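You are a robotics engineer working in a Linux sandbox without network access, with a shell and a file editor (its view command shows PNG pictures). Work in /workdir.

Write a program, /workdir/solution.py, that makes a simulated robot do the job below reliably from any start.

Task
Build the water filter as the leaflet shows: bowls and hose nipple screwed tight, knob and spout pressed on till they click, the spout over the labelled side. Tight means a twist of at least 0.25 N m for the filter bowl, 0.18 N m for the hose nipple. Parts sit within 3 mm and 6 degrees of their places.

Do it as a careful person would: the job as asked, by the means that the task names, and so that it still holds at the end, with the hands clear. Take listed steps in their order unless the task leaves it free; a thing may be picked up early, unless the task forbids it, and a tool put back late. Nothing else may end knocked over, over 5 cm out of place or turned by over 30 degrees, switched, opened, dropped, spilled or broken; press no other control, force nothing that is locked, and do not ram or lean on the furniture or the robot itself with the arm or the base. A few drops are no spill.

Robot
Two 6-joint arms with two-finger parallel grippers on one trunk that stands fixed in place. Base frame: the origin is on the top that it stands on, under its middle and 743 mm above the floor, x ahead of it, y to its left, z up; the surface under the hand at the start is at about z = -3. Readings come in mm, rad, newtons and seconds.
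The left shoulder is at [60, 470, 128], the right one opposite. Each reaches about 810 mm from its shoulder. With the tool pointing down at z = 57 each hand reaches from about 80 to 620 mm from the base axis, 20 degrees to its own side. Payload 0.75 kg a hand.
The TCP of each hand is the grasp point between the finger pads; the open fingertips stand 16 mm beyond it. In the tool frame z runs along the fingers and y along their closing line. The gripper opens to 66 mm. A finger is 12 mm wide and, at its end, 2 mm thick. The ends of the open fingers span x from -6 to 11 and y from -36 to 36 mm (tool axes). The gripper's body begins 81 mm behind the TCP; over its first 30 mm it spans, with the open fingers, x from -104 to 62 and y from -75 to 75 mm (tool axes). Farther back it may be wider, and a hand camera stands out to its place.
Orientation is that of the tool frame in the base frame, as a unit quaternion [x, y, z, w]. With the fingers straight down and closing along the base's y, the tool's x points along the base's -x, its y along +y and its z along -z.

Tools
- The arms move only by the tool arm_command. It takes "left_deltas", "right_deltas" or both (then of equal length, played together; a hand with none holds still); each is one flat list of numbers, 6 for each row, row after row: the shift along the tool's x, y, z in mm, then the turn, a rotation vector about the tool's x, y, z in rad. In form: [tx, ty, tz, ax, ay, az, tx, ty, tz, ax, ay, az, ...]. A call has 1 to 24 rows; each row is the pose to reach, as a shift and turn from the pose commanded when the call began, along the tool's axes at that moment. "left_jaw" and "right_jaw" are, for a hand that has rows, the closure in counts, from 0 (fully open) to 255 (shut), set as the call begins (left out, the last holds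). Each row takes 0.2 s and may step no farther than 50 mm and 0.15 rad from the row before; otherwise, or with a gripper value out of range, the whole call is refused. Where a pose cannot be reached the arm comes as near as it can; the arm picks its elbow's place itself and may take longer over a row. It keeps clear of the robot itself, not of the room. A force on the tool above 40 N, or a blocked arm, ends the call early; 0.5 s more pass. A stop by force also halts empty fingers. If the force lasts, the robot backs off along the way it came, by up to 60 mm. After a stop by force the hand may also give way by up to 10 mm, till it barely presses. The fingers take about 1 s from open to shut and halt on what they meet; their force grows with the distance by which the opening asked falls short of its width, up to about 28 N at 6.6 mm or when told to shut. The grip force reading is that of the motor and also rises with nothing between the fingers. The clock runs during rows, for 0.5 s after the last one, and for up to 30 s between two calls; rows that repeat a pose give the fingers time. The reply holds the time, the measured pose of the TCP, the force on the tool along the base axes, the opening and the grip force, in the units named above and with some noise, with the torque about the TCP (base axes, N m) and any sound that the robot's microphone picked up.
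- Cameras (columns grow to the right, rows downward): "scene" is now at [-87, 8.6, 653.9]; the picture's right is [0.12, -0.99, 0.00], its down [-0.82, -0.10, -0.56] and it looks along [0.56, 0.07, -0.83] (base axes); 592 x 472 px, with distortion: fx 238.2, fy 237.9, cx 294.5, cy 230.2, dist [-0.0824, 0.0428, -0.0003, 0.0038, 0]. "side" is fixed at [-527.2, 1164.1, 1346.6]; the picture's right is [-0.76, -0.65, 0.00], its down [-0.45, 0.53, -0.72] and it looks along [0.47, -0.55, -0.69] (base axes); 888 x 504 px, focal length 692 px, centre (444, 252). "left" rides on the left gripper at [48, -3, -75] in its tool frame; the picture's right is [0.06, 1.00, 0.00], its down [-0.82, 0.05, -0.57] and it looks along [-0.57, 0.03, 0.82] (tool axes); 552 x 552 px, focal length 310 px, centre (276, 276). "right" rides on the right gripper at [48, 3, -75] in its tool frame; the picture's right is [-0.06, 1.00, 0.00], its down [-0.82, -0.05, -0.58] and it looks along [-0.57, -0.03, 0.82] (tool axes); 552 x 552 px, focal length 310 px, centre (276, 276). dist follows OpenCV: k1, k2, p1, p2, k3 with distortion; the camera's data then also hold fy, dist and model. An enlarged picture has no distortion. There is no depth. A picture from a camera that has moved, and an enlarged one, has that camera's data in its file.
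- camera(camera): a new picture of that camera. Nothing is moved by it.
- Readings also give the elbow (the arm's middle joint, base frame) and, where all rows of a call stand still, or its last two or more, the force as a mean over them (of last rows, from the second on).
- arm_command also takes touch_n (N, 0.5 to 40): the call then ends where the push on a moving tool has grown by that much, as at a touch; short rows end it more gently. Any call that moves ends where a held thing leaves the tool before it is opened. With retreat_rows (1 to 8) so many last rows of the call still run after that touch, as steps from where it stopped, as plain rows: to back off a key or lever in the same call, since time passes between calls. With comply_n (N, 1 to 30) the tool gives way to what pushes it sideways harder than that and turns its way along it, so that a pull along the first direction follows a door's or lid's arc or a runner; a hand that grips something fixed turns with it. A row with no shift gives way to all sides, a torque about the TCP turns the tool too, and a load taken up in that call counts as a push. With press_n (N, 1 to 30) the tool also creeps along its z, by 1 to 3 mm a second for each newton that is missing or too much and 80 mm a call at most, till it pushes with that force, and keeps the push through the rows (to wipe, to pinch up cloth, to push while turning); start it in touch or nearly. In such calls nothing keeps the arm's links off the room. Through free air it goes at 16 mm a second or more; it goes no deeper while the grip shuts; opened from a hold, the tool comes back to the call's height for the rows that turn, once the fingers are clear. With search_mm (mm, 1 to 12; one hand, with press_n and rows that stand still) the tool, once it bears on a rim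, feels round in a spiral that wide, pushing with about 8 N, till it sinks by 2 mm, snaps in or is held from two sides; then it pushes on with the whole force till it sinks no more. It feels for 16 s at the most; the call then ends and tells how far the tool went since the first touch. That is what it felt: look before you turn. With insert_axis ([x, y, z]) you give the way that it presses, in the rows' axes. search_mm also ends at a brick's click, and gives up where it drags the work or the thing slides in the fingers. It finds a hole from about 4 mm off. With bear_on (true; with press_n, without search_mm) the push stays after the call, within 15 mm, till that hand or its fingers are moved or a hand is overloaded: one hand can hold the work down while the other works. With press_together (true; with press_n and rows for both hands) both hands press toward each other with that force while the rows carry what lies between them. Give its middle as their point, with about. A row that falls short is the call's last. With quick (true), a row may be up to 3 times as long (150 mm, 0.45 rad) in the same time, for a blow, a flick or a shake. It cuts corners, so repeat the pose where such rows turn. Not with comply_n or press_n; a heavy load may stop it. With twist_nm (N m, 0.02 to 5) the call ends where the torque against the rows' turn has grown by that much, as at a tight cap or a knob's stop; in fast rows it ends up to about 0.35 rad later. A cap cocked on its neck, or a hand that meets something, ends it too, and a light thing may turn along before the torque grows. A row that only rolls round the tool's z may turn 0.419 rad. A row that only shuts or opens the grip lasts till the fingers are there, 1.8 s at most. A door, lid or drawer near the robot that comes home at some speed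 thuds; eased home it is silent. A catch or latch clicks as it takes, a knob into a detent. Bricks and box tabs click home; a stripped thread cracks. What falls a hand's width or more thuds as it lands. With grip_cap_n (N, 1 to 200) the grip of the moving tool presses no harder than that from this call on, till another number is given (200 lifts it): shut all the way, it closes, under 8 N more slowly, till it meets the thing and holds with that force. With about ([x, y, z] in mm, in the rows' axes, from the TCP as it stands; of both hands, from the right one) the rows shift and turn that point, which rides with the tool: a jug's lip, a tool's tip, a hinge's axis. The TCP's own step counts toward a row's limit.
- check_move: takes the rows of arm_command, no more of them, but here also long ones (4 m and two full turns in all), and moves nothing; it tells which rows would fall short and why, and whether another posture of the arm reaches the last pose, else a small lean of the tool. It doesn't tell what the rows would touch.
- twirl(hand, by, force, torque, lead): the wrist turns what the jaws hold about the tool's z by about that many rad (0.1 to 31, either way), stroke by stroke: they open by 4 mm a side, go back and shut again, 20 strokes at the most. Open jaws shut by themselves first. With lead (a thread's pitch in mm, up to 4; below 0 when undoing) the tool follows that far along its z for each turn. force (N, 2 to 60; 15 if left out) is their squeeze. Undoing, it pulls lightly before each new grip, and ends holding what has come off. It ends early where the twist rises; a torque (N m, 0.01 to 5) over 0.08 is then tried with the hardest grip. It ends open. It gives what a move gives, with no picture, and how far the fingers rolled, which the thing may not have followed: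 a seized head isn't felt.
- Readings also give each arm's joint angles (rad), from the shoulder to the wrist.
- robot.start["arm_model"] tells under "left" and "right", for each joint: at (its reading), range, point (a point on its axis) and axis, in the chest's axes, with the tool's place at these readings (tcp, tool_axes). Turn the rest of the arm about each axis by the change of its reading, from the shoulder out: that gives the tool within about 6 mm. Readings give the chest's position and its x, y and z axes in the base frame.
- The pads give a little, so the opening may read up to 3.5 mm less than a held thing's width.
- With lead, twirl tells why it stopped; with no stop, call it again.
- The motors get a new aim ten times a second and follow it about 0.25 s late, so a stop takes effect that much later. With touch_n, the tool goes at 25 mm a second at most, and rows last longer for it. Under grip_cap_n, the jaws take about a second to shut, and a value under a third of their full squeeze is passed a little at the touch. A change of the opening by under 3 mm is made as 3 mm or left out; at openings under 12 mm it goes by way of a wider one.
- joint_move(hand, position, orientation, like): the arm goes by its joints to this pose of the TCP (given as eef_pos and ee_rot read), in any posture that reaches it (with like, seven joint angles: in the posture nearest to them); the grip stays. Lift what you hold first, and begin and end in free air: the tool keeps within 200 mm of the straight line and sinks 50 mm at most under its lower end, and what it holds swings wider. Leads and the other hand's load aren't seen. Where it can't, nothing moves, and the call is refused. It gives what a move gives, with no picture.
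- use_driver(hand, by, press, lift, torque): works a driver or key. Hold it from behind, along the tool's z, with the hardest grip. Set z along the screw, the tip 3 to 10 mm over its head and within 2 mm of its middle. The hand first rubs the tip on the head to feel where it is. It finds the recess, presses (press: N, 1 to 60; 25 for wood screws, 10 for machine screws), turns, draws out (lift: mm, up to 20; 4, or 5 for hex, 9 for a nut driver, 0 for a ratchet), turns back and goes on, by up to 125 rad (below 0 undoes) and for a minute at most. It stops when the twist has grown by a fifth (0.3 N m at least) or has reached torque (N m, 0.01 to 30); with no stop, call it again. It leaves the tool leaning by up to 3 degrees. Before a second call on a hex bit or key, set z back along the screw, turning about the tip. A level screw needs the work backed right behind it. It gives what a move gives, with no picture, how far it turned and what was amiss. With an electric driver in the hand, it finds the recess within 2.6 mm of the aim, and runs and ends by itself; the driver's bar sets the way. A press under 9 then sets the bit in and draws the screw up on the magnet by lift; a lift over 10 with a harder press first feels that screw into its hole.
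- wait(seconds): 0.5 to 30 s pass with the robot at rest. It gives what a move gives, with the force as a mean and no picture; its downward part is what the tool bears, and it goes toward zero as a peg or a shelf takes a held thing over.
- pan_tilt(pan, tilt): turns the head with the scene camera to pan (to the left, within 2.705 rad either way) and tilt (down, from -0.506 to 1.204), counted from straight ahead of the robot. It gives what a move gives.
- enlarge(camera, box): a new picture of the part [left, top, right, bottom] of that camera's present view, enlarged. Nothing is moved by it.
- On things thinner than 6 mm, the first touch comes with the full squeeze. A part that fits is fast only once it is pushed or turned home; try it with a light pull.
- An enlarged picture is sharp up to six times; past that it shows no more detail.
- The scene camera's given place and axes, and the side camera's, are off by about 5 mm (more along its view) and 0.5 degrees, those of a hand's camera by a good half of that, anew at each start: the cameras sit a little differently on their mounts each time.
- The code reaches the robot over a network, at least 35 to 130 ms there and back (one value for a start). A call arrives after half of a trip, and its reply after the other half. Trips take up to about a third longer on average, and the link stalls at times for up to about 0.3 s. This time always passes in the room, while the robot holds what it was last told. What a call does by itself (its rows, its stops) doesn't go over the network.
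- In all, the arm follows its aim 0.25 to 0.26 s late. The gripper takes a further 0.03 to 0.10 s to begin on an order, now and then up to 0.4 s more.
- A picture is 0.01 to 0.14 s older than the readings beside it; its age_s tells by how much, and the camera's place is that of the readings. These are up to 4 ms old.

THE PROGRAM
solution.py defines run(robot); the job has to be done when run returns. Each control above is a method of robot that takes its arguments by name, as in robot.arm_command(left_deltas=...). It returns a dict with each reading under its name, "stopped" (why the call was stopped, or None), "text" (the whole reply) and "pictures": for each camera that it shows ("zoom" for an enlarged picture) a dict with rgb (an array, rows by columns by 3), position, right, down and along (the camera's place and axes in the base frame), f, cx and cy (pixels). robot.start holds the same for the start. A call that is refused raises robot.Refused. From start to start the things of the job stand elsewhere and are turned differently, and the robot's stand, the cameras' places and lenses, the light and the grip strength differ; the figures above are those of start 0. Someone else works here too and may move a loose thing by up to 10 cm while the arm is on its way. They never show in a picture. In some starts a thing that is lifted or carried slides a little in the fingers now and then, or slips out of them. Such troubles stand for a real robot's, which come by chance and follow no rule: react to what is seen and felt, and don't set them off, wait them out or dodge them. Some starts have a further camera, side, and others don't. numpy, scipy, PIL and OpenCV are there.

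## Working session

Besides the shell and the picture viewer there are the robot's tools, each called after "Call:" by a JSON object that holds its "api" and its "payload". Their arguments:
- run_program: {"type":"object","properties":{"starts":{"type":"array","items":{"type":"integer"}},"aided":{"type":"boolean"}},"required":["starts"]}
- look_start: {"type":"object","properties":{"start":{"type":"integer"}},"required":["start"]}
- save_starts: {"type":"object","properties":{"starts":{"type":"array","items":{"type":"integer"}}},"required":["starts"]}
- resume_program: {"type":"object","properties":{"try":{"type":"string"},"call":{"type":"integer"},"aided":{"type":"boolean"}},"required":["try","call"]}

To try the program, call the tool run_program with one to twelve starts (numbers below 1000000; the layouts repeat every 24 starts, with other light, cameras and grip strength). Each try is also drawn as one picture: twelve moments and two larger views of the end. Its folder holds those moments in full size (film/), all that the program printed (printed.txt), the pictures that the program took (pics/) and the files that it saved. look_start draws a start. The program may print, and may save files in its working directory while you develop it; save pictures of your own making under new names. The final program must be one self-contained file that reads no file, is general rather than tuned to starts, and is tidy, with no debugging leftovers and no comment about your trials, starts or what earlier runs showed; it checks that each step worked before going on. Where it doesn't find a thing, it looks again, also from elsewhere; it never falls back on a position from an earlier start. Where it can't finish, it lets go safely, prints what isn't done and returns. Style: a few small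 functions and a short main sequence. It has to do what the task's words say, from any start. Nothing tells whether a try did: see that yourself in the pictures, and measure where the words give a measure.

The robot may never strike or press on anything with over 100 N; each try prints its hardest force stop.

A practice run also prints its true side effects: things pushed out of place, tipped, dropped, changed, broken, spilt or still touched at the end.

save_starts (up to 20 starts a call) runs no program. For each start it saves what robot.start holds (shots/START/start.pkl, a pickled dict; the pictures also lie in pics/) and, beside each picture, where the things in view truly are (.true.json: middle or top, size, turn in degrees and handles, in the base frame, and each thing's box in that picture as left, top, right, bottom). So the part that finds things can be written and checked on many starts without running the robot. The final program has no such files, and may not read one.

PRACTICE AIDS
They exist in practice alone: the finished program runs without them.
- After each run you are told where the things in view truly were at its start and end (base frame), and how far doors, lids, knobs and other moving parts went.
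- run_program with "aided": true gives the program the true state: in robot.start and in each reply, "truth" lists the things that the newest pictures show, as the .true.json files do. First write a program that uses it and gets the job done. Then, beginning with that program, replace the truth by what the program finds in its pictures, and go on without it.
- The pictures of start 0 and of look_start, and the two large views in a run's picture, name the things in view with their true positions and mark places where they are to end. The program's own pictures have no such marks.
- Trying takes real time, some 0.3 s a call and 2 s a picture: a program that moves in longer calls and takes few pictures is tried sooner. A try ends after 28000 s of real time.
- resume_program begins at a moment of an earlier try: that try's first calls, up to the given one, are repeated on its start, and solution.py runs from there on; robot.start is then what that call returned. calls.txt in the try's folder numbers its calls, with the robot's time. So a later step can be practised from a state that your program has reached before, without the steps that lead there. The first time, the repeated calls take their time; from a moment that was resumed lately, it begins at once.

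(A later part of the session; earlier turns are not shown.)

Call:
{"api": "run_program", "payload": {"starts": [168,169,170,171,172,173,174,175,176,177,178,179]}}

```text
start 168: the program ran to its end; ended at 1162 s after 798 calls; force stops 0; side effects: none; picture: runs/033_start168/film.png
truly, at the start (base frame, mm): rubber seal middle [242.0, 575.0, 16.0], turned -91.0 degrees; sediment cartridge middle [477.0, 290.0, 50.0], turned -60.0 degrees; end plug middle [95.0, -93.0, 11.0], turned -56.0 degrees; rubber seal middle [241.0, 495.0, 16.0], turned -91.0 degrees; carbon cartridge middle [475.0, 401.0, 50.0], turned -105.0 degrees; end plug middle [423.0, -52.0, 11.0], turned -90.0 degrees; rubber seal middle [239.0, 414.0, 16.0], turned -91.0 degrees; clay cartridge middle [412.0, 197.0, 50.0], turned -95.0 degrees; end plug middle [290.0, -177.0, 11.0], turned -107.0 degrees; inlet sieve middle [418.0, 310.0, 12.0], turned -73.0 degrees; filter bowl middle [416.0, 57.0, 72.0], turned -60.0 degrees; filter bowl middle [510.0, -7.0, 72.0], turned -99.0 degrees; filter bowl middle [425.0, -155.0, 72.0], turned -55.0 degrees; hose nipple middle [345.0, 463.0, 21.0], turned -108.0 degrees; filter tap knob middle [119.0, -180.0, 9.0], turned -65.0 degrees; filter spout middle [307.0, -303.0, 107.0], turned -87.0 degrees
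truly, at the end (base frame, mm): rubber seal middle [305.0, 204.0, 38.0], turned 38.0 degrees; sediment cartridge middle [305.0, 205.0, 89.0], turned -80.0 degrees; end plug middle [304.0, 205.0, 145.0], turned -17.0 degrees; rubber seal middle [298.0, 105.0, 38.0], turned -94.0 degrees; carbon cartridge middle [298.0, 103.0, 89.0], turned -156.0 degrees; end plug middle [292.0, 4.0, 146.0], turned -93.0 degrees; rubber seal middle [291.0, 4.0, 38.0], turned -116.0 degrees; clay cartridge middle [292.0, 4.0, 89.0], turned -115.0 degrees; end plug middle [298.0, 104.0, 145.0], turned -37.0 degrees; inlet sieve middle [310.0, 287.0, 56.0], turned -79.0 degrees; filter bowl middle [305.0, 204.0, 114.0], turned -70.0 degrees; filter bowl middle [299.0, 104.0, 114.0], turned -169.0 degrees; filter bowl middle [292.0, 3.0, 114.0], turned -65.0 degrees; hose nipple middle [311.0, 287.0, 71.0], turned -114.0 degrees; filter tap knob middle [313.0, -86.0, 57.0], turned -174.0 degrees; filter spout middle [220.0, -80.0, 127.0], turned -94.0 degrees
The filter is built.
real 1773 s, cpu 174, 214 MB

start 169: the program ran to its end; ended at 1253 s after 851 calls; force stops 0; side effects: none; picture: runs/033_start169/film.png
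truly, at the start (base frame, mm): rubber seal middle [204.0, 449.0, 16.0], turned -101.0 degrees; sediment cartridge middle [445.0, 196.0, 50.0], turned -84.0 degrees; end plug middle [158.0, -170.0, 12.0], turned -129.0 degrees; rubber seal middle [190.0, 378.0, 16.0], turned -101.0 degrees; carbon cartridge middle [434.0, 345.0, 50.0], turned -87.0 degrees; end plug middle [171.0, -258.0, 12.0], turned -122.0 degrees; rubber seal middle [176.0, 307.0, 16.0], turned -101.0 degrees; clay cartridge middle [437.0, 90.0, 50.0], turned -63.0 degrees; end plug middle [332.0, -246.0, 12.0], turned -93.0 degrees; inlet sieve middle [339.0, 311.0, 13.0], turned -97.0 degrees; filter bowl middle [411.0, -118.0, 70.0], turned -98.0 degrees; filter bowl middle [531.0, -155.0, 70.0], turned -95.0 degrees; filter bowl middle [416.0, -238.0, 70.0], turned -122.0 degrees; hose nipple middle [461.0, 280.0, 21.0], turned -61.0 degrees; filter tap knob middle [298.0, -308.0, 10.0], turned -69.0 degrees; filter spout middle [378.0, -430.0, 104.0], turned -102.0 degrees
truly, at the end (base frame, mm): rubber seal middle [282.0, -87.0, 37.0], turned 63.0 degrees; sediment cartridge middle [286.0, 107.0, 86.0], turned -100.0 degrees; end plug middle [287.0, 107.0, 141.0], turned -100.0 degrees; rubber seal middle [284.0, 10.0, 37.0], turned 166.0 degrees; carbon cartridge middle [285.0, 10.0, 86.0], turned -133.0 degrees; end plug middle [285.0, 10.0, 140.0], turned -63.0 degrees; rubber seal middle [287.0, 108.0, 37.0], turned 40.0 degrees; clay cartridge middle [282.0, -86.0, 86.0], turned -94.0 degrees; end plug middle [282.0, -85.0, 141.0], turned 86.0 degrees; inlet sieve middle [289.0, 186.0, 55.0], turned -127.0 degrees; filter bowl middle [287.0, 108.0, 111.0], turned -20.0 degrees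; filter bowl middle [285.0, 11.0, 111.0], turned 58.0 degrees; filter bowl middle [283.0, -86.0, 111.0], turned 31.0 degrees; hose nipple middle [288.0, 187.0, 70.0], turned 166.0 degrees; filter tap knob middle [307.0, -170.0, 56.0], turned -131.0 degrees; filter spout middle [218.0, -166.0, 123.0], turned -96.0 degrees
The filter is built.
real 1788 s, cpu 175, 218 MB

start 170: the program ran to its end; ended at 1498 s after 1014 calls; force stops 0; side effects: none; picture: runs/033_start170/film.png
truly, at the start (base frame, mm): rubber seal middle [151.0, 343.0, 9.0], turned -62.0 degrees; sediment cartridge middle [403.0, 149.0, 41.0], turned -92.0 degrees; end plug middle [119.0, -352.0, 4.0], turned -120.0 degrees; rubber seal middle [185.0, 279.0, 9.0], turned -62.0 degrees; carbon cartridge middle [396.0, 238.0, 41.0], turned -92.0 degrees; end plug middle [204.0, -365.0, 4.0], turned -105.0 degrees; rubber seal middle [219.0, 215.0, 9.0], turned -62.0 degrees; clay cartridge middle [393.0, -13.0, 41.0], turned -86.0 degrees; end plug middle [395.0, -277.0, 4.0], turned -83.0 degrees; inlet sieve middle [364.0, 96.0, 5.0], turned -93.0 degrees; filter bowl middle [471.0, -164.0, 61.0], turned -76.0 degrees; filter bowl middle [481.0, -270.0, 61.0], turned -101.0 degrees; filter bowl middle [448.0, -369.0, 61.0], turned -83.0 degrees; hose nipple middle [332.0, 251.0, 14.0], turned -80.0 degrees; filter tap knob middle [270.0, -449.0, 3.0], turned -120.0 degrees; filter spout middle [257.0, -550.0, 93.0], turned -65.0 degrees
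truly, at the end (base frame, mm): rubber seal middle [280.0, -175.0, 29.0], turned -166.0 degrees; sediment cartridge middle [281.0, 12.0, 76.0], turned -108.0 degrees; end plug middle [279.0, -174.0, 129.0], turned -135.0 degrees; rubber seal middle [280.0, -81.0, 29.0], turned -172.0 degrees; carbon cartridge middle [280.0, -81.0, 76.0], turned -92.0 degrees; end plug middle [281.0, 12.0, 128.0], turned -152.0 degrees; rubber seal middle [281.0, 13.0, 29.0], turned -169.0 degrees; clay cartridge middle [279.0, -173.0, 76.0], turned -83.0 degrees; end plug middle [280.0, -81.0, 129.0], turned 21.0 degrees; inlet sieve middle [282.0, 88.0, 46.0], turned 160.0 degrees; filter bowl middle [281.0, 12.0, 100.0], turned -178.0 degrees; filter bowl middle [279.0, -174.0, 100.0], turned -174.0 degrees; filter bowl middle [280.0, -81.0, 100.0], turned -156.0 degrees; hose nipple middle [282.0, 88.0, 60.0], turned 1.0 degrees; filter tap knob middle [302.0, -254.0, 47.0], turned 179.0 degrees; filter spout middle [217.0, -253.0, 111.0], turned -92.0 degrees
Setback: the plug is not where it was.
The filter is built.
real 2149 s, cpu 208, 215 MB

start 171: the program ran to its end; ended at 1247 s after 872 calls; force stops 0; side effects: none; picture: runs/033_start171/film.png
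truly, at the start (base frame, mm): rubber seal middle [196.0, 560.0, 18.0], turned -76.0 degrees; sediment cartridge middle [423.0, 387.0, 51.0], turned -93.0 degrees; end plug middle [103.0, -75.0, 12.0], turned -71.0 degrees; rubber seal middle [213.0, 492.0, 18.0], turned -76.0 degrees; carbon cartridge middle [415.0, 459.0, 51.0], turned -85.0 degrees; end plug middle [203.0, -160.0, 12.0], turned -102.0 degrees; rubber seal middle [230.0, 423.0, 18.0], turned -76.0 degrees; clay cartridge middle [398.0, 150.0, 51.0], turned -119.0 degrees; end plug middle [291.0, -197.0, 12.0], turned -97.0 degrees; inlet sieve middle [295.0, 365.0, 13.0], turned -88.0 degrees; filter bowl middle [400.0, -20.0, 72.0], turned -87.0 degrees; filter bowl middle [432.0, -125.0, 72.0], turned -97.0 degrees; filter bowl middle [447.0, -216.0, 72.0], turned -103.0 degrees; hose nipple middle [322.0, 449.0, 22.0], turned -62.0 degrees; filter tap knob middle [208.0, -226.0, 10.0], turned -65.0 degrees; filter spout middle [381.0, -302.0, 106.0], turned -127.0 degrees
truly, at the end (base frame, mm): rubber seal middle [289.0, 203.0, 38.0], turned -139.0 degrees; sediment cartridge middle [288.0, 202.0, 88.0], turned -96.0 degrees; end plug middle [287.0, 202.0, 144.0], turned -44.0 degrees; rubber seal middle [282.0, 105.0, 38.0], turned -169.0 degrees; carbon cartridge middle [283.0, 104.0, 88.0], turned -133.0 degrees; end plug middle [283.0, 104.0, 144.0], turned -60.0 degrees; rubber seal middle [278.0, 5.0, 38.0], turned -154.0 degrees; clay cartridge middle [279.0, 5.0, 88.0], turned -137.0 degrees; end plug middle [279.0, 5.0, 143.0], turned -40.0 degrees; inlet sieve middle [292.0, 284.0, 57.0], turned -92.0 degrees; filter bowl middle [288.0, 203.0, 113.0], turned -139.0 degrees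; filter bowl middle [283.0, 104.0, 113.0], turned -74.0 degrees; filter bowl middle [278.0, 6.0, 113.0], turned -110.0 degrees; hose nipple middle [292.0, 284.0, 71.0], turned -147.0 degrees; filter tap knob middle [300.0, -81.0, 57.0], turned -176.0 degrees; filter spout middle [210.0, -76.0, 125.0], turned -95.0 degrees
The filter is built.
real 1889 s, cpu 178, 215 MB

start 172: the program ran to its end; ended at 1164 s after 808 calls; force stops 0; side effects: none; picture: runs/033_start172/film.png
truly, at the start (base frame, mm): rubber seal middle [266.0, 589.0, 16.0], turned -93.0 degrees; sediment cartridge middle [481.0, 284.0, 52.0], turned -56.0 degrees; end plug middle [81.0, -110.0, 12.0], turned -65.0 degrees; rubber seal middle [262.0, 510.0, 16.0], turned -93.0 degrees; carbon cartridge middle [480.0, 373.0, 52.0], turned -67.0 degrees; end plug middle [172.0, -151.0, 12.0], turned -121.0 degrees; rubber seal middle [258.0, 432.0, 16.0], turned -93.0 degrees; clay cartridge middle [398.0, 233.0, 52.0], turned -97.0 degrees; end plug middle [401.0, -176.0, 12.0], turned -85.0 degrees; inlet sieve middle [416.0, 338.0, 13.0], turned -73.0 degrees; filter bowl middle [469.0, 46.0, 73.0], turned -117.0 degrees; filter bowl middle [445.0, -96.0, 73.0], turned -68.0 degrees; filter bowl middle [495.0, -191.0, 73.0], turned -87.0 degrees; hose nipple middle [405.0, 434.0, 22.0], turned -92.0 degrees; filter tap knob middle [245.0, -200.0, 10.0], turned -102.0 degrees; filter spout middle [322.0, -333.0, 109.0], turned -121.0 degrees
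truly, at the end (base frame, mm): rubber seal middle [283.0, 217.0, 39.0], turned 41.0 degrees; sediment cartridge middle [285.0, 217.0, 90.0], turned -86.0 degrees; end plug middle [285.0, 217.0, 148.0], turned -20.0 degrees; rubber seal middle [285.0, 115.0, 39.0], turned -160.0 degrees; carbon cartridge middle [284.0, 116.0, 90.0], turned -127.0 degrees; end plug middle [284.0, 117.0, 148.0], turned -106.0 degrees; rubber seal middle [286.0, 14.0, 39.0], turned -153.0 degrees; clay cartridge middle [285.0, 15.0, 90.0], turned -127.0 degrees; end plug middle [285.0, 16.0, 147.0], turned -11.0 degrees; inlet sieve middle [285.0, 302.0, 58.0], turned -104.0 degrees; filter bowl middle [285.0, 218.0, 116.0], turned -133.0 degrees; filter bowl middle [285.0, 116.0, 116.0], turned -39.0 degrees; filter bowl middle [286.0, 14.0, 116.0], turned -103.0 degrees; hose nipple middle [285.0, 302.0, 73.0], turned 54.0 degrees; filter tap knob middle [313.0, -73.0, 58.0], turned -176.0 degrees; filter spout middle [219.0, -73.0, 129.0], turned -90.0 degrees
The filter is built.
real 1785 s, cpu 169, 215 MB

start 173: the program ran to its end; ended at 1304 s after 900 calls; force stops 0; side effects: none; picture: runs/033_start173/film.png
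truly, at the start (base frame, mm): rubber seal middle [208.0, 581.0, 15.0], turned -93.0 degrees; sediment cartridge middle [404.0, 409.0, 45.0], turned -94.0 degrees; end plug middle [149.0, 26.0, 9.0], turned -112.0 degrees; rubber seal middle [205.0, 506.0, 15.0], turned -93.0 degrees; carbon cartridge middle [421.0, 491.0, 45.0], turned -101.0 degrees; end plug middle [236.0, -157.0, 9.0], turned -98.0 degrees; rubber seal middle [201.0, 431.0, 15.0], turned -93.0 degrees; clay cartridge middle [408.0, 276.0, 45.0], turned -70.0 degrees; end plug middle [281.0, -88.0, 9.0], turned -94.0 degrees; inlet sieve middle [394.0, 356.0, 10.0], turned -79.0 degrees; filter bowl middle [384.0, 133.0, 64.0], turned -93.0 degrees; filter bowl middle [425.0, -22.0, 64.0], turned -116.0 degrees; filter bowl middle [516.0, -32.0, 64.0], turned -86.0 degrees; hose nipple middle [354.0, 501.0, 18.0], turned -66.0 degrees; filter tap knob middle [296.0, -163.0, 7.0], turned -53.0 degrees; filter spout middle [289.0, -279.0, 96.0], turned -62.0 degrees
truly, at the end (base frame, mm): rubber seal middle [263.0, 250.0, 33.0], turned -133.0 degrees; sediment cartridge middle [263.0, 249.0, 79.0], turned -122.0 degrees; end plug middle [262.0, 249.0, 131.0], turned -81.0 degrees; rubber seal middle [266.0, 67.0, 33.0], turned -166.0 degrees; carbon cartridge middle [266.0, 157.0, 79.0], turned -160.0 degrees; end plug middle [268.0, 68.0, 130.0], turned -142.0 degrees; rubber seal middle [264.0, 157.0, 33.0], turned -153.0 degrees; clay cartridge middle [268.0, 67.0, 79.0], turned -118.0 degrees; end plug middle [266.0, 157.0, 130.0], turned -67.0 degrees; inlet sieve middle [261.0, 325.0, 50.0], turned -4.0 degrees; filter bowl middle [263.0, 250.0, 103.0], turned -165.0 degrees; filter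 bowl middle [265.0, 158.0, 103.0], turned 172.0 degrees; filter bowl middle [268.0, 66.0, 103.0], turned -143.0 degrees; hose nipple middle [261.0, 325.0, 64.0], turned 63.0 degrees; filter tap knob middle [294.0, -12.0, 51.0], turned -129.0 degrees; filter spout middle [210.0, -12.0, 114.0], turned -92.0 degrees
The filter is built.
real 1955 s, cpu 179, 218 MB

start 174: the program ran to its end; ended at 1277 s after 851 calls; force stops 0; side effects: none; picture: runs/033_start174/film.png
truly, at the start (base frame, mm): rubber seal middle [269.0, 526.0, 12.0], turned -121.0 degrees; sediment cartridge middle [414.0, 328.0, 43.0], turned -99.0 degrees; end plug middle [160.0, -139.0, 6.0], turned -92.0 degrees; rubber seal middle [233.0, 465.0, 12.0], turned -121.0 degrees; carbon cartridge middle [473.0, 444.0, 43.0], turned -92.0 degrees; end plug middle [166.0, -77.0, 6.0], turned -64.0 degrees; rubber seal middle [196.0, 405.0, 12.0], turned -121.0 degrees; clay cartridge middle [418.0, 265.0, 43.0], turned -92.0 degrees; end plug middle [378.0, -71.0, 6.0], turned -126.0 degrees; inlet sieve middle [382.0, 413.0, 7.0], turned -65.0 degrees; filter bowl middle [447.0, 48.0, 63.0], turned -88.0 degrees; filter bowl middle [476.0, -43.0, 63.0], turned -90.0 degrees; filter bowl middle [480.0, -135.0, 63.0], turned -111.0 degrees; hose nipple middle [355.0, 474.0, 16.0], turned -105.0 degrees; filter tap knob middle [222.0, -201.0, 5.0], turned -100.0 degrees; filter spout middle [208.0, -292.0, 96.0], turned -100.0 degrees
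truly, at the end (base frame, mm): rubber seal middle [300.0, 223.0, 31.0], turned 39.0 degrees; sediment cartridge middle [301.0, 224.0, 79.0], turned -103.0 degrees; end plug middle [294.0, 131.0, 131.0], turned -53.0 degrees; rubber seal middle [295.0, 130.0, 31.0], turned -141.0 degrees; carbon cartridge middle [294.0, 131.0, 79.0], turned -142.0 degrees; end plug middle [301.0, 223.0, 131.0], turned -24.0 degrees; rubber seal middle [287.0, 36.0, 31.0], turned -141.0 degrees; clay cartridge middle [286.0, 38.0, 79.0], turned -127.0 degrees; end plug middle [286.0, 38.0, 131.0], turned -42.0 degrees; inlet sieve middle [307.0, 301.0, 49.0], turned -71.0 degrees; filter bowl middle [301.0, 224.0, 103.0], turned -51.0 degrees; filter bowl middle [294.0, 131.0, 103.0], turned -80.0 degrees; filter bowl middle [286.0, 37.0, 103.0], turned -41.0 degrees; hose nipple middle [307.0, 301.0, 63.0], turned -42.0 degrees; filter tap knob middle [304.0, -46.0, 49.0], turned 167.0 degrees; filter spout middle [218.0, -38.0, 114.0], turned -96.0 degrees
The filter is built.
real 1859 s, cpu 171, 214 MB

start 175: the program ran to its end; ended at 1300 s after 882 calls; force stops 0; side effects: none; picture: runs/033_start175/film.png
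truly, at the start (base frame, mm): rubber seal middle [269.0, 560.0, 9.0], turned -95.0 degrees; sediment cartridge middle [412.0, 349.0, 42.0], turned -121.0 degrees; end plug middle [161.0, -63.0, 4.0], turned -59.0 degrees; rubber seal middle [262.0, 486.0, 9.0], turned -95.0 degrees; carbon cartridge middle [488.0, 339.0, 42.0], turned -99.0 degrees; end plug middle [397.0, -83.0, 4.0], turned -108.0 degrees; rubber seal middle [255.0, 411.0, 9.0], turned -95.0 degrees; clay cartridge middle [423.0, 253.0, 42.0], turned -108.0 degrees; end plug middle [344.0, -166.0, 4.0], turned -92.0 degrees; inlet sieve middle [345.0, 357.0, 5.0], turned -90.0 degrees; filter bowl middle [477.0, 96.0, 62.0], turned -128.0 degrees; filter bowl middle [477.0, -33.0, 62.0], turned -104.0 degrees; filter bowl middle [457.0, -176.0, 62.0], turned -110.0 degrees; hose nipple middle [372.0, 434.0, 14.0], turned -121.0 degrees; filter tap knob middle [366.0, -219.0, 3.0], turned -84.0 degrees; filter spout middle [324.0, -317.0, 95.0], turned -60.0 degrees
truly, at the end (base frame, mm): rubber seal middle [299.0, 213.0, 30.0], turned -139.0 degrees; sediment cartridge middle [299.0, 212.0, 78.0], turned -149.0 degrees; end plug middle [299.0, 212.0, 130.0], turned -28.0 degrees; rubber seal middle [302.0, 116.0, 30.0], turned -154.0 degrees; carbon cartridge middle [301.0, 118.0, 78.0], turned -127.0 degrees; end plug middle [303.0, 23.0, 131.0], turned -32.0 degrees; rubber seal middle [304.0, 21.0, 30.0], turned -141.0 degrees; clay cartridge middle [303.0, 22.0, 78.0], turned -136.0 degrees; end plug middle [302.0, 118.0, 131.0], turned 44.0 degrees; inlet sieve middle [298.0, 290.0, 47.0], turned 90.0 degrees; filter bowl middle [299.0, 212.0, 102.0], turned 162.0 degrees; filter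 bowl middle [301.0, 117.0, 102.0], turned -129.0 degrees; filter bowl middle [303.0, 22.0, 102.0], turned -149.0 degrees; hose nipple middle [298.0, 290.0, 61.0], turned 159.0 degrees; filter tap knob middle [330.0, -59.0, 48.0], turned -142.0 degrees; filter spout middle [243.0, -61.0, 113.0], turned -89.0 degrees
Setback: the right arm was stopped: stopped in row 5 (right hand): the held thing left the tool; the commanded pose is now the measured one.
The filter is built.
real 1949 s, cpu 189, 214 MB

start 176: the program ran to its end; ended at 1553 s after 1025 calls; force stops 0; side effects: none; picture: runs/033_start176/film.png
truly, at the start (base frame, mm): rubber seal middle [223.0, 563.0, 16.0], turned -85.0 degrees; sediment cartridge middle [378.0, 427.0, 44.0], turned -66.0 degrees; end plug middle [106.0, -34.0, 8.0], turned -66.0 degrees; rubber seal middle [230.0, 487.0, 16.0], turned -85.0 degrees; carbon cartridge middle [372.0, 500.0, 44.0], turned -89.0 degrees; end plug middle [388.0, -105.0, 8.0], turned -109.0 degrees; rubber seal middle [237.0, 411.0, 16.0], turned -85.0 degrees; clay cartridge middle [377.0, 285.0, 44.0], turned -82.0 degrees; end plug middle [295.0, -89.0, 8.0], turned -108.0 degrees; inlet sieve middle [325.0, 451.0, 9.0], turned -99.0 degrees; filter bowl middle [381.0, 123.0, 63.0], turned -101.0 degrees; filter bowl middle [458.0, 6.0, 63.0], turned -118.0 degrees; filter bowl middle [472.0, -117.0, 63.0], turned -53.0 degrees; hose nipple middle [317.0, 498.0, 18.0], turned -91.0 degrees; filter tap knob middle [364.0, -214.0, 7.0], turned -70.0 degrees; filter spout middle [218.0, -289.0, 95.0], turned -58.0 degrees
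truly, at the end (base frame, mm): rubber seal middle [249.0, 257.0, 33.0], turned -126.0 degrees; sediment cartridge middle [250.0, 257.0, 79.0], turned -94.0 degrees; end plug middle [250.0, 256.0, 131.0], turned -48.0 degrees; rubber seal middle [254.0, 166.0, 33.0], turned -142.0 degrees; carbon cartridge middle [256.0, 167.0, 79.0], turned -145.0 degrees; end plug middle [262.0, 76.0, 129.0], turned 16.0 degrees; rubber seal middle [261.0, 76.0, 33.0], turned -128.0 degrees; clay cartridge middle [262.0, 76.0, 79.0], turned -123.0 degrees; end plug middle [255.0, 167.0, 130.0], turned -87.0 degrees; inlet sieve middle [244.0, 331.0, 50.0], turned -6.0 degrees; filter bowl middle [250.0, 258.0, 102.0], turned 88.0 degrees; filter bowl middle [256.0, 167.0, 102.0], turned 72.0 degrees; filter bowl middle [262.0, 76.0, 102.0], turned 151.0 degrees; hose nipple middle [245.0, 332.0, 63.0], turned 41.0 degrees; filter tap knob middle [290.0, 0.0, 50.0], turned -148.0 degrees; filter spout middle [207.0, -6.0, 113.0], turned -86.0 degrees
Setback: the knob is not where it was.
The filter is built.
real 2184 s, cpu 192, 214 MB

start 177: the program ran to its end; ended at 1253 s after 854 calls; force stops 0; side effects: none; picture: runs/033_start177/film.png
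truly, at the start (base frame, mm): rubber seal middle [192.0, 372.0, 12.0], turned -111.0 degrees; sediment cartridge middle [417.0, 161.0, 43.0], turned -84.0 degrees; end plug middle [140.0, -262.0, 6.0], turned -118.0 degrees; rubber seal middle [167.0, 308.0, 12.0], turned -111.0 degrees; carbon cartridge middle [360.0, 293.0, 43.0], turned -80.0 degrees; end plug middle [199.0, -242.0, 6.0], turned -90.0 degrees; rubber seal middle [143.0, 243.0, 12.0], turned -111.0 degrees; clay cartridge middle [416.0, 67.0, 43.0], turned -79.0 degrees; end plug middle [382.0, -284.0, 6.0], turned -108.0 degrees; inlet sieve middle [337.0, 183.0, 7.0], turned -98.0 degrees; filter bowl middle [404.0, -142.0, 62.0], turned -100.0 degrees; filter bowl middle [460.0, -254.0, 62.0], turned -84.0 degrees; filter bowl middle [484.0, -333.0, 62.0], turned -93.0 degrees; hose nipple middle [289.0, 333.0, 16.0], turned -78.0 degrees; filter tap knob middle [131.0, -368.0, 5.0], turned -83.0 degrees; filter spout middle [448.0, -445.0, 94.0], turned -101.0 degrees
truly, at the end (base frame, mm): rubber seal middle [289.0, -136.0, 31.0], turned -10.0 degrees; sediment cartridge middle [266.0, 47.0, 78.0], turned -106.0 degrees; end plug middle [276.0, -45.0, 131.0], turned -126.0 degrees; rubber seal middle [276.0, -45.0, 31.0], turned -166.0 degrees; carbon cartridge middle [276.0, -45.0, 78.0], turned -134.0 degrees; end plug middle [266.0, 47.0, 130.0], turned 158.0 degrees; rubber seal middle [264.0, 47.0, 31.0], turned -149.0 degrees; clay cartridge middle [287.0, -137.0, 78.0], turned -133.0 degrees; end plug middle [287.0, -136.0, 129.0], turned 154.0 degrees; inlet sieve middle [257.0, 122.0, 48.0], turned -106.0 degrees; filter bowl middle [266.0, 47.0, 101.0], turned -137.0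 degrees; filter bowl middle [287.0, -137.0, 101.0], turned -91.0 degrees; filter bowl middle [276.0, -45.0, 101.0], turned -86.0 degrees; hose nipple middle [257.0, 122.0, 62.0], turned -6.0 degrees; filter tap knob middle [321.0, -213.0, 49.0], turned -137.0 degrees; filter spout middle [237.0, -224.0, 113.0], turned -83.0 degrees
The filter is built.
real 1917 s, cpu 174, 213 MB

start 178: the program ran to its end; ended at 1282 s after 851 calls; force stops 0; side effects: none; picture: runs/033_start178/film.png
truly, at the start (base frame, mm): rubber seal middle [273.0, 530.0, 11.0], turned -101.0 degrees; sediment cartridge middle [433.0, 330.0, 46.0], turned -106.0 degrees; end plug middle [143.0, -60.0, 7.0], turned -104.0 degrees; rubber seal middle [258.0, 454.0, 11.0], turned -101.0 degrees; carbon cartridge middle [488.0, 393.0, 46.0], turned -104.0 degrees; end plug middle [275.0, -188.0, 7.0], turned -116.0 degrees; rubber seal middle [244.0, 379.0, 11.0], turned -101.0 degrees; clay cartridge middle [437.0, 245.0, 46.0], turned -120.0 degrees; end plug middle [378.0, -194.0, 7.0], turned -78.0 degrees; inlet sieve middle [356.0, 365.0, 8.0], turned -125.0 degrees; filter bowl middle [433.0, 74.0, 68.0], turned -95.0 degrees; filter bowl middle [422.0, -112.0, 68.0], turned -102.0 degrees; filter bowl middle [461.0, -222.0, 68.0], turned -96.0 degrees; hose nipple middle [355.0, 467.0, 17.0], turned -79.0 degrees; filter tap knob middle [139.0, -149.0, 5.0], turned -113.0 degrees; filter spout middle [397.0, -374.0, 103.0], turned -78.0 degrees
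truly, at the end (base frame, mm): rubber seal middle [295.0, -10.0, 34.0], turned -164.0 degrees; sediment cartridge middle [305.0, 191.0, 84.0], turned -139.0 degrees; end plug middle [305.0, 191.0, 140.0], turned -77.0 degrees; rubber seal middle [300.0, 91.0, 34.0], turned -150.0 degrees; carbon cartridge middle [300.0, 90.0, 84.0], turned -151.0 degrees; end plug middle [299.0, 90.0, 140.0], turned 136.0 degrees; rubber seal middle [305.0, 189.0, 34.0], turned -134.0 degrees; clay cartridge middle [295.0, -10.0, 84.0], turned -152.0 degrees; end plug middle [295.0, -10.0, 140.0], turned 24.0 degrees; inlet sieve middle [308.0, 272.0, 52.0], turned -144.0 degrees; filter bowl middle [304.0, 191.0, 110.0], turned -101.0 degrees; filter bowl middle [300.0, 90.0, 110.0], turned -80.0 degrees; filter bowl middle [296.0, -10.0, 110.0], turned -58.0 degrees; hose nipple middle [308.0, 273.0, 67.0], turned 138.0 degrees; filter tap knob middle [319.0, -97.0, 53.0], turned 140.0 degrees; filter spout middle [227.0, -93.0, 122.0], turned -94.0 degrees
The filter is built.
real 1865 s, cpu 179, 212 MB

start 179: the program ran to its end; ended at 1289 s after 903 calls; force stops 0; side effects: none; picture: runs/033_start179/film.png
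truly, at the start (base frame, mm): rubber seal middle [198.0, 626.0, 11.0], turned -90.0 degrees; sediment cartridge middle [381.0, 399.0, 42.0], turned -85.0 degrees; end plug middle [117.0, -36.0, 6.0], turned -82.0 degrees; rubber seal middle [197.0, 547.0, 11.0], turned -90.0 degrees; carbon cartridge middle [357.0, 505.0, 42.0], turned -104.0 degrees; end plug middle [305.0, -81.0, 6.0], turned -67.0 degrees; rubber seal middle [197.0, 468.0, 11.0], turned -90.0 degrees; clay cartridge middle [402.0, 334.0, 42.0], turned -78.0 degrees; end plug middle [221.0, -116.0, 6.0], turned -104.0 degrees; inlet sieve middle [344.0, 444.0, 7.0], turned -87.0 degrees; filter bowl middle [400.0, 125.0, 62.0], turned -70.0 degrees; filter bowl middle [524.0, 44.0, 62.0], turned -61.0 degrees; filter bowl middle [520.0, -123.0, 62.0], turned -68.0 degrees; hose nipple middle [284.0, 488.0, 15.0], turned -101.0 degrees; filter tap knob middle [297.0, -188.0, 4.0], turned -93.0 degrees; filter spout middle [192.0, -279.0, 94.0], turned -57.0 degrees
truly, at the end (base frame, mm): rubber seal middle [266.0, 266.0, 31.0], turned 35.0 degrees; sediment cartridge middle [266.0, 265.0, 77.0], turned -95.0 degrees; end plug middle [266.0, 264.0, 129.0], turned -31.0 degrees; rubber seal middle [274.0, 172.0, 31.0], turned -122.0 degrees; carbon cartridge middle [275.0, 174.0, 77.0], turned -170.0 degrees; end plug middle [283.0, 82.0, 129.0], turned -62.0 degrees; rubber seal middle [284.0, 82.0, 31.0], turned -152.0 degrees; clay cartridge middle [283.0, 81.0, 77.0], turned -117.0 degrees; end plug middle [275.0, 174.0, 129.0], turned -83.0 degrees; inlet sieve middle [258.0, 341.0, 47.0], turned 53.0 degrees; filter bowl middle [265.0, 265.0, 100.0], turned -4.0 degrees; filter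 bowl middle [275.0, 174.0, 100.0], turned 5.0 degrees; filter bowl middle [284.0, 82.0, 100.0], turned 28.0 degrees; hose nipple middle [258.0, 341.0, 61.0], turned -118.0 degrees; filter tap knob middle [316.0, 5.0, 48.0], turned -12.0 degrees; filter spout middle [232.0, -3.0, 112.0], turned -86.0 degrees
The filter is built.
real 1933 s, cpu 180, 212 MB
```

```bash
cd /workdir && ls && cat build.sh && wc -l src/*
```

```text
build.sh
dev
lg
mont.py
pics
runs
shots
solution.py
src
src_run020
start0
tmp
#!/bin/sh
cd /workdir/src; cat a_core.py b_see.py c_parts.py d_move.py e_world.py f_handle.py g_job.py "$@" > ../solution.py
   136 src/a_core.py
   308 src/b_see.py
    85 src/c_parts.py
   360 src/d_move.py
   435 src/e_world.py
   308 src/f_handle.py
   299 src/g_job.py
    14 src/x_cal.py
    26 src/x_probe.py
    13 src/x_swivel.py
    18 src/x_tiles.py
    33 src/x_twist.py
    20 src/x_twist2.py
    95 src/z_dev.py
    20 src/z_drop.py
    21 src/z_topple.py
  2191 total
```

```bash
cd /workdir && cat src/g_job.py
```

```text
# ------------------------------------------------------------------ the steps

STEPS = ([('sieve', INLET), ('nipple', INLET)] + [('seal', socket) for socket in SOCKETS]
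         + [(f'{filling} cartridge', socket) for filling, socket in zip(('sediment', 'carbon', 'clay'), SOCKETS)]
         + [(name, socket) for name in ('plug', 'bowl') for socket in SOCKETS] + [('knob', STEM), ('spout', OUTLET)])
THREADS = {'nipple': (2.0, 0.18), 'bowl': (3.0, 0.25)}  # the pitch, and the twist in N m that counts as tight
WRIST_DRAG = 0.13  # what the wrist's own friction adds to the twist that is read
TWIST_NOISE = 0.03
BETWEEN_ARMS = np.array([150, 0, 0])


def target(job, part, place, height):
    """The part's pose at a height over its place; a plug goes by the cartridge under it."""
    pose = job.on_head(*place, height) @ spin(Z, np.pi)
    if part.name == 'plug':
        tops = [origin(other.pose @ shift(z=100 * job.scale)) for other in job.parts
                if other.kind.form == 'cartridge' and other.fitted]
        pose[:2, 3] = min(tops, key=lambda top: norm(top - origin(pose)))[:2]
    return pose


def proud(job, part, place):
    """How far the part stands above its seat; infinite if it is beside it or crooked."""
    offset = job.middle(part) - origin(target(job, part, place, part.kind.seat + part.kind.height / 2))
    straight = lean(part.pose) < (15 if part.kind.height < 25 else 6) * DEG
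    return offset[2] if straight and norm(offset[:2]) < 3.5 else np.inf


def entered(job, part, place):
    return proud(job, part, place) < (part.kind.mouth - part.kind.seat) * job.scale


def move(job, part, goal, depth):
    """Takes the part to a pose; gives the arm that still holds it there."""
    arm = grasp(job, part, goal)
    lift(job, arm)
    put(job, arm, goal, depth)
    return arm


def detours(job, part, goal):
    """Moves that make a part easier to fit: it is handed across by way of the table, or a neighbour goes aside."""
    for mover in job.parts:
        if mover.lost or mover.fitted or mover.name == 'spout':
            continue
        start, away = mover.pose, origin(mover.pose - part.pose)
        if mover is not part and (norm(away) > 45 + 0.8 * mover.kind.height or job.over_head(start)):
            continue
        for spot in free_spots(job, mover, BETWEEN_ARMS if mover is part else origin(start) + 150 * unit(away)):
            cost = 3 + plan(job, mover, start, spot)[0]
            if np.isfinite(cost):
                mover.pose = spot
                rest = plan(job, part, part.pose, goal)[0]
                mover.pose = start
                yield cost + (rest if mover is part else min(rest, norm(away))), mover, spot


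def choose(job, loose, place):
    """The loose part to use next; where that makes it much easier, something is first moved on the table."""
    goal = target(job, loose[0], place, loose[0].kind.rest)
    for _ in range(4):
        ways = [(plan(job, part, part.pose, goal)[0], part, None) for part in loose]
        if min(way[0] for way in ways) > 7:
            ways += [way for part in loose for way in detours(job, part, goal)]
        cost, part, spot = min(ways, key=lambda way: way[0])
        if not np.isfinite(cost):
            break
        if spot is None:
            return part
        let_go(job, move(job, part, spot, 0))
    raise Trouble(f'no {loose[0].name} is within reach')


def bring(job, name, place):
    """Sets a part of this name in its place, unless one stands there already."""
    loose = [part for part in job.parts if part.name == name and not part.fitted and not part.lost]
    if not loose:
        raise Trouble(f'no {name} is in sight')
    for part in loose:
        if entered(job, part, place):
            return part
    part = choose(job, [part for part in loose if job.over_head(part.pose)] or loose, place)
    kind = part.kind
    arm = move(job, part, target(job, part, place, kind.rest), (kind.mouth - kind.rest) * job.scale)
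    if name != 'spout':
        let_go(job, arm)
        inspect(job, arm, part, place, 2 if name == 'seal' else kind.rest)
    return part


def inspect(job, arm, part, place, height):
    """Measures a part that should stand at this height in its place; in doubt, also from other sides."""
    track_head(job)
    for width, least in ((1, 0.48 * part.kind.usual), (2, 0.4 * part.kind.usual), (5, SEEN)):
        part.pose = target(job, part, place, height)
        if width > 1:
            arm = turn_to(job, job.middle(part), 150, 260) or arm
        if examine(job, arm, part, width * PLACED, least) and entered(job, part, place):
            return
    raise Trouble(f'the {part.name} is not in its place')


def best_hand(job, tools, opening, part):
    """The arm and the tool pose, out of several, that are easiest to come to."""
    stations = np.stack([tools, tools @ shift(z=-HOVER)], 1)
    costs = np.array([strain(arm, stations, opening, job.solids(part)) for arm in job.arms]) - 10 * lean(tools)
    if not np.isfinite(costs).any():
        raise Trouble(f'no hand gets to the {part.name}')
    side, pick = np.unravel_index(costs.argmin(), costs.shape)
    return job.arms[side], tools[pick]


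def tamp(job, part, place):
    """Pats a seal flat with both fingertips, where it stands highest and opposite."""
    opening = 57.5 * job.scale
    high = np.arctan2(part.pose[1, 2], part.pose[0, 2]) + np.pi / 2
    over = (shift(*origin(job.on_head(*place, 20))) @ spin(Z, high + np.array([0, np.pi, 0.3, np.pi + 0.3]))[:, None]
            @ spin(Y, np.pi - np.array([0, 0.3, -0.3])) @ shift(-3.5, 0, -17)).reshape(-1, 4, 4)
    arm, tool = best_hand(job, over, opening, part)
    approach(job, arm, tool, opening)
    arm.glide(tool)
    arm.settle(tool, PINCH, 0.6)
    arm.glide(shift(z=-16.5 * job.scale) @ tool, 4, free=False)
    arm.push(arm.angles(shift(z=-16.5 * job.scale) @ tool), 4)
    arm.opening -= 6
    arm.glide(tool, 6, free=False)
    arm.glide(tool @ shift(z=-HOVER))
    inspect(job, arm, part, place, part.kind.seat)


def wind_back(job, arm, part, offset, squeeze):
    """Grips a part from above with the wrist wound back, and its axis so far along the tool's x."""
    grip = shift(*origin(part.pose @ shift(z=part.kind.floor * job.scale))) @ spin(Y, np.pi) @ shift(z=-17)
    tool = arm.tool(np.r_[arm.angles(arm.eased(grip))[:5], -2.85]) @ shift(-offset)
    above = arm.eased(shift(z=24) @ tool)
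    arm.opening = jaw_room(job, part)
    if norm(arm.miss(above, np.zeros(3))) < 10 and lean(inv(above) @ arm.pose) < 0.04:
        arm.roll(-2.85 - arm.q[5])
    else:
        job.go(arm, arm.within_reach(arm.eased(shift(z=6) @ above)))
    arm.settle(above, PINCH, 2, 3)
    close_on(job, arm, part, tool, squeeze)


def unhand(job, arm, part):
    arm.grip(jaw_room(job, part))
    arm.glide(arm.eased(shift(z=24) @ arm.pose), 10)


def run_down(job, arm, part):
    """Spins a part down its thread with a light grip, stroke by stroke, until it resists."""
    for _ in range(5):
        wind_back(job, arm, part, 0, 16)
        q = arm.q
        arm.push(q, 4)
        resists = any(arm.roll(2.85, 0.12, twist_nm=0.12) or arm.twist > WRIST_DRAG + 0.12
                      or not in_grip(job, arm, part) for _ in range(2))
        part.pose = shift(z=(q - arm.q)[5] / (2 * np.pi) * THREADS[part.name][0]) @ part.pose
        unhand(job, arm, part)
        if resists:
            return


def tighten(job, arm, part):
    """Turns a part on in small steps with a firm grip; tells the twist that it surely took."""
    wind_back(job, arm, part, PINCH[0], 30)
    axis, twists, twist = arm.aim @ shift(PINCH[0]), [0], 0
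    for angle in np.arange(0.05, 1, 0.05):
        if arm.send([axis @ spin(Z, angle) @ shift(-PINCH[0])] * 3) or not in_grip(job, arm, part):
            break
        twists = sorted([*twists, arm.twist - WRIST_DRAG])
        twist = max(twists[-2] - TWIST_NOISE, twists[-1] - 4 * TWIST_NOISE)
        if twist > 1.45 * THREADS[part.name][1]:
            break
    unhand(job, arm, part)
    return twist


def screw(job, part, place):
    arm, twist = job.nearest_arm(origin(part.pose)), 0
    for _ in range(4):
        if twist < 0.08:
            run_down(job, arm, part)
            inspect(job, arm, part, place, part.kind.seat)
        twist = tighten(job, arm, part)
        inspect(job, arm, part, place, part.kind.seat)
        if twist > THREADS[part.name][1]:
            return
    raise Trouble(f'the {part.name} does not get tight')


def press_home(job, arm, most):
    """Presses straight down ever harder, up to so many N or until something clicks."""
    start = arm.pose
    for force in range(6, most + 1, 4):
        against_drift = shift(*-np.clip(1.5 * arm.miss(start, PINCH)[:2], -4, 4))
        if job.link.clicked or arm.push(arm.angles(against_drift @ start), force) or arm.force > 35:
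            return


def press(job, part, place, most):
    """Presses on the middle of a part's top with the fingertips, or with their corners if the hand has to lean."""
    top, opening = part.pose @ shift(z=part.kind.height * job.scale), 0.4 * part.kind.waist
    tips = spin(Y, np.pi - np.array([0, 0.15, 0.3])) @ shift([-3.5, -9.5, -11], 0, -17)
    tools = shift(*origin(top)) @ HEADINGS[:, None] @ tips
    arm, tool = best_hand(job, tools.reshape(-1, 4, 4), opening, part)
    approach(job, arm, tool, opening)
    arm.glide(shift(z=5) @ tool)
    arm.settle(shift(z=5) @ tool, PINCH, 1.0)
    arm.glide(tool, 3, free=False)
    press_home(job, arm, most)
    back_off(arm)
    inspect(job, arm, part, place, part.kind.seat)


def press_spout(job, part, place):
    """Turns the spout over the labelled side and presses it down; the fingers may first slide to its collar."""
    def askew(pose):
        return to_vector(inv(target(job, part, place, 0)) @ pose)[5]

    arm = job.nearest_arm(origin(part.pose))
    if not job.link.clicked:
        arm = next((arm for arm in job.arms if arm.part is part), None) or grasp(job, part, part.pose)
        pose = arm.pose @ arm.held
        if abs(askew(pose)) > 2 * DEG:
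            arm.glide(pose @ spin(Z, -askew(pose)) @ inv(arm.held), free=False)
        for _ in range(3):
            press_home(job, arm, 58)
        let_go(job, arm)
    inspect(job, arm, part, place, part.kind.seat)
    if abs(askew(part.pose)) > 6 * DEG:
        raise Trouble('the spout does not point over the labelled side')


def fasten(job, part, place):
    """Gets a part that stands in its place all the way home."""
    if part.name in THREADS:
        screw(job, part, place)
    elif part.name == 'spout':
        press_spout(job, part, place)
    elif part.name == 'knob':
        press(job, part, place, 58)
    elif part.name == 'seal':
        for _ in range(3):
            if proud(job, part, place) + 30 * lean(part.pose) > 1.3:
                tamp(job, part, place)
    elif proud(job, part, place) > 1.5:
        press(job, part, place, part.kind.force + 6)
    if part.name in ('knob', 'spout') and not job.link.clicked:
        raise Trouble(f'the {part.name} did not click')
    if proud(job, part, place) > 3:
        raise Trouble(f'the {part.name} is not all the way home')
    part.fitted = True


def reassess(job):
    """Frees the hands and sees how things stand: a lost part may still be on the head, and a toppled one may roll."""
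    clear_hands(job)
    track_head(job)
    for part in job.parts:
        if not part.lost:
            part.lost = part.toppled
        elif part.pose is not None and job.over_head(part.pose):
            examine(job, job.nearest_arm(origin(part.pose)), part, 2 * PLACED)
    take_stock(job, table_views(job), thorough=True)
    seek_lost(job)


def fit(job, name, place):
    """One step of the leaflet."""
    if job.setbacks:
        reassess(job)
    else:
        job.link.clicked = False
    fasten(job, bring(job, name, place), place)


def persist(job, step, *arguments):
    """Tries a step a few times; tells whether it worked. A fit that breaks down is a setback like any other."""
    for attempt in range(6):
        job.setbacks = attempt
        try:
            step(job, *arguments)
            return True
        except (Trouble, ValueError, IndexError, cv2.error) as trouble:
            print(f'Setback: {trouble}.')
    return False


def run(robot):
    job, steps = Job(robot), list(STEPS)
    if persist(job, get_bearings):
        while steps and persist(job, fit, *steps[0]):
            steps.pop(0)
        if not persist(job, clear_hands):
            print('The hands are not clear.')
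    print('Not fitted: ' + ', '.join(name for name, _ in steps) if steps else 'The filter is built.')
```

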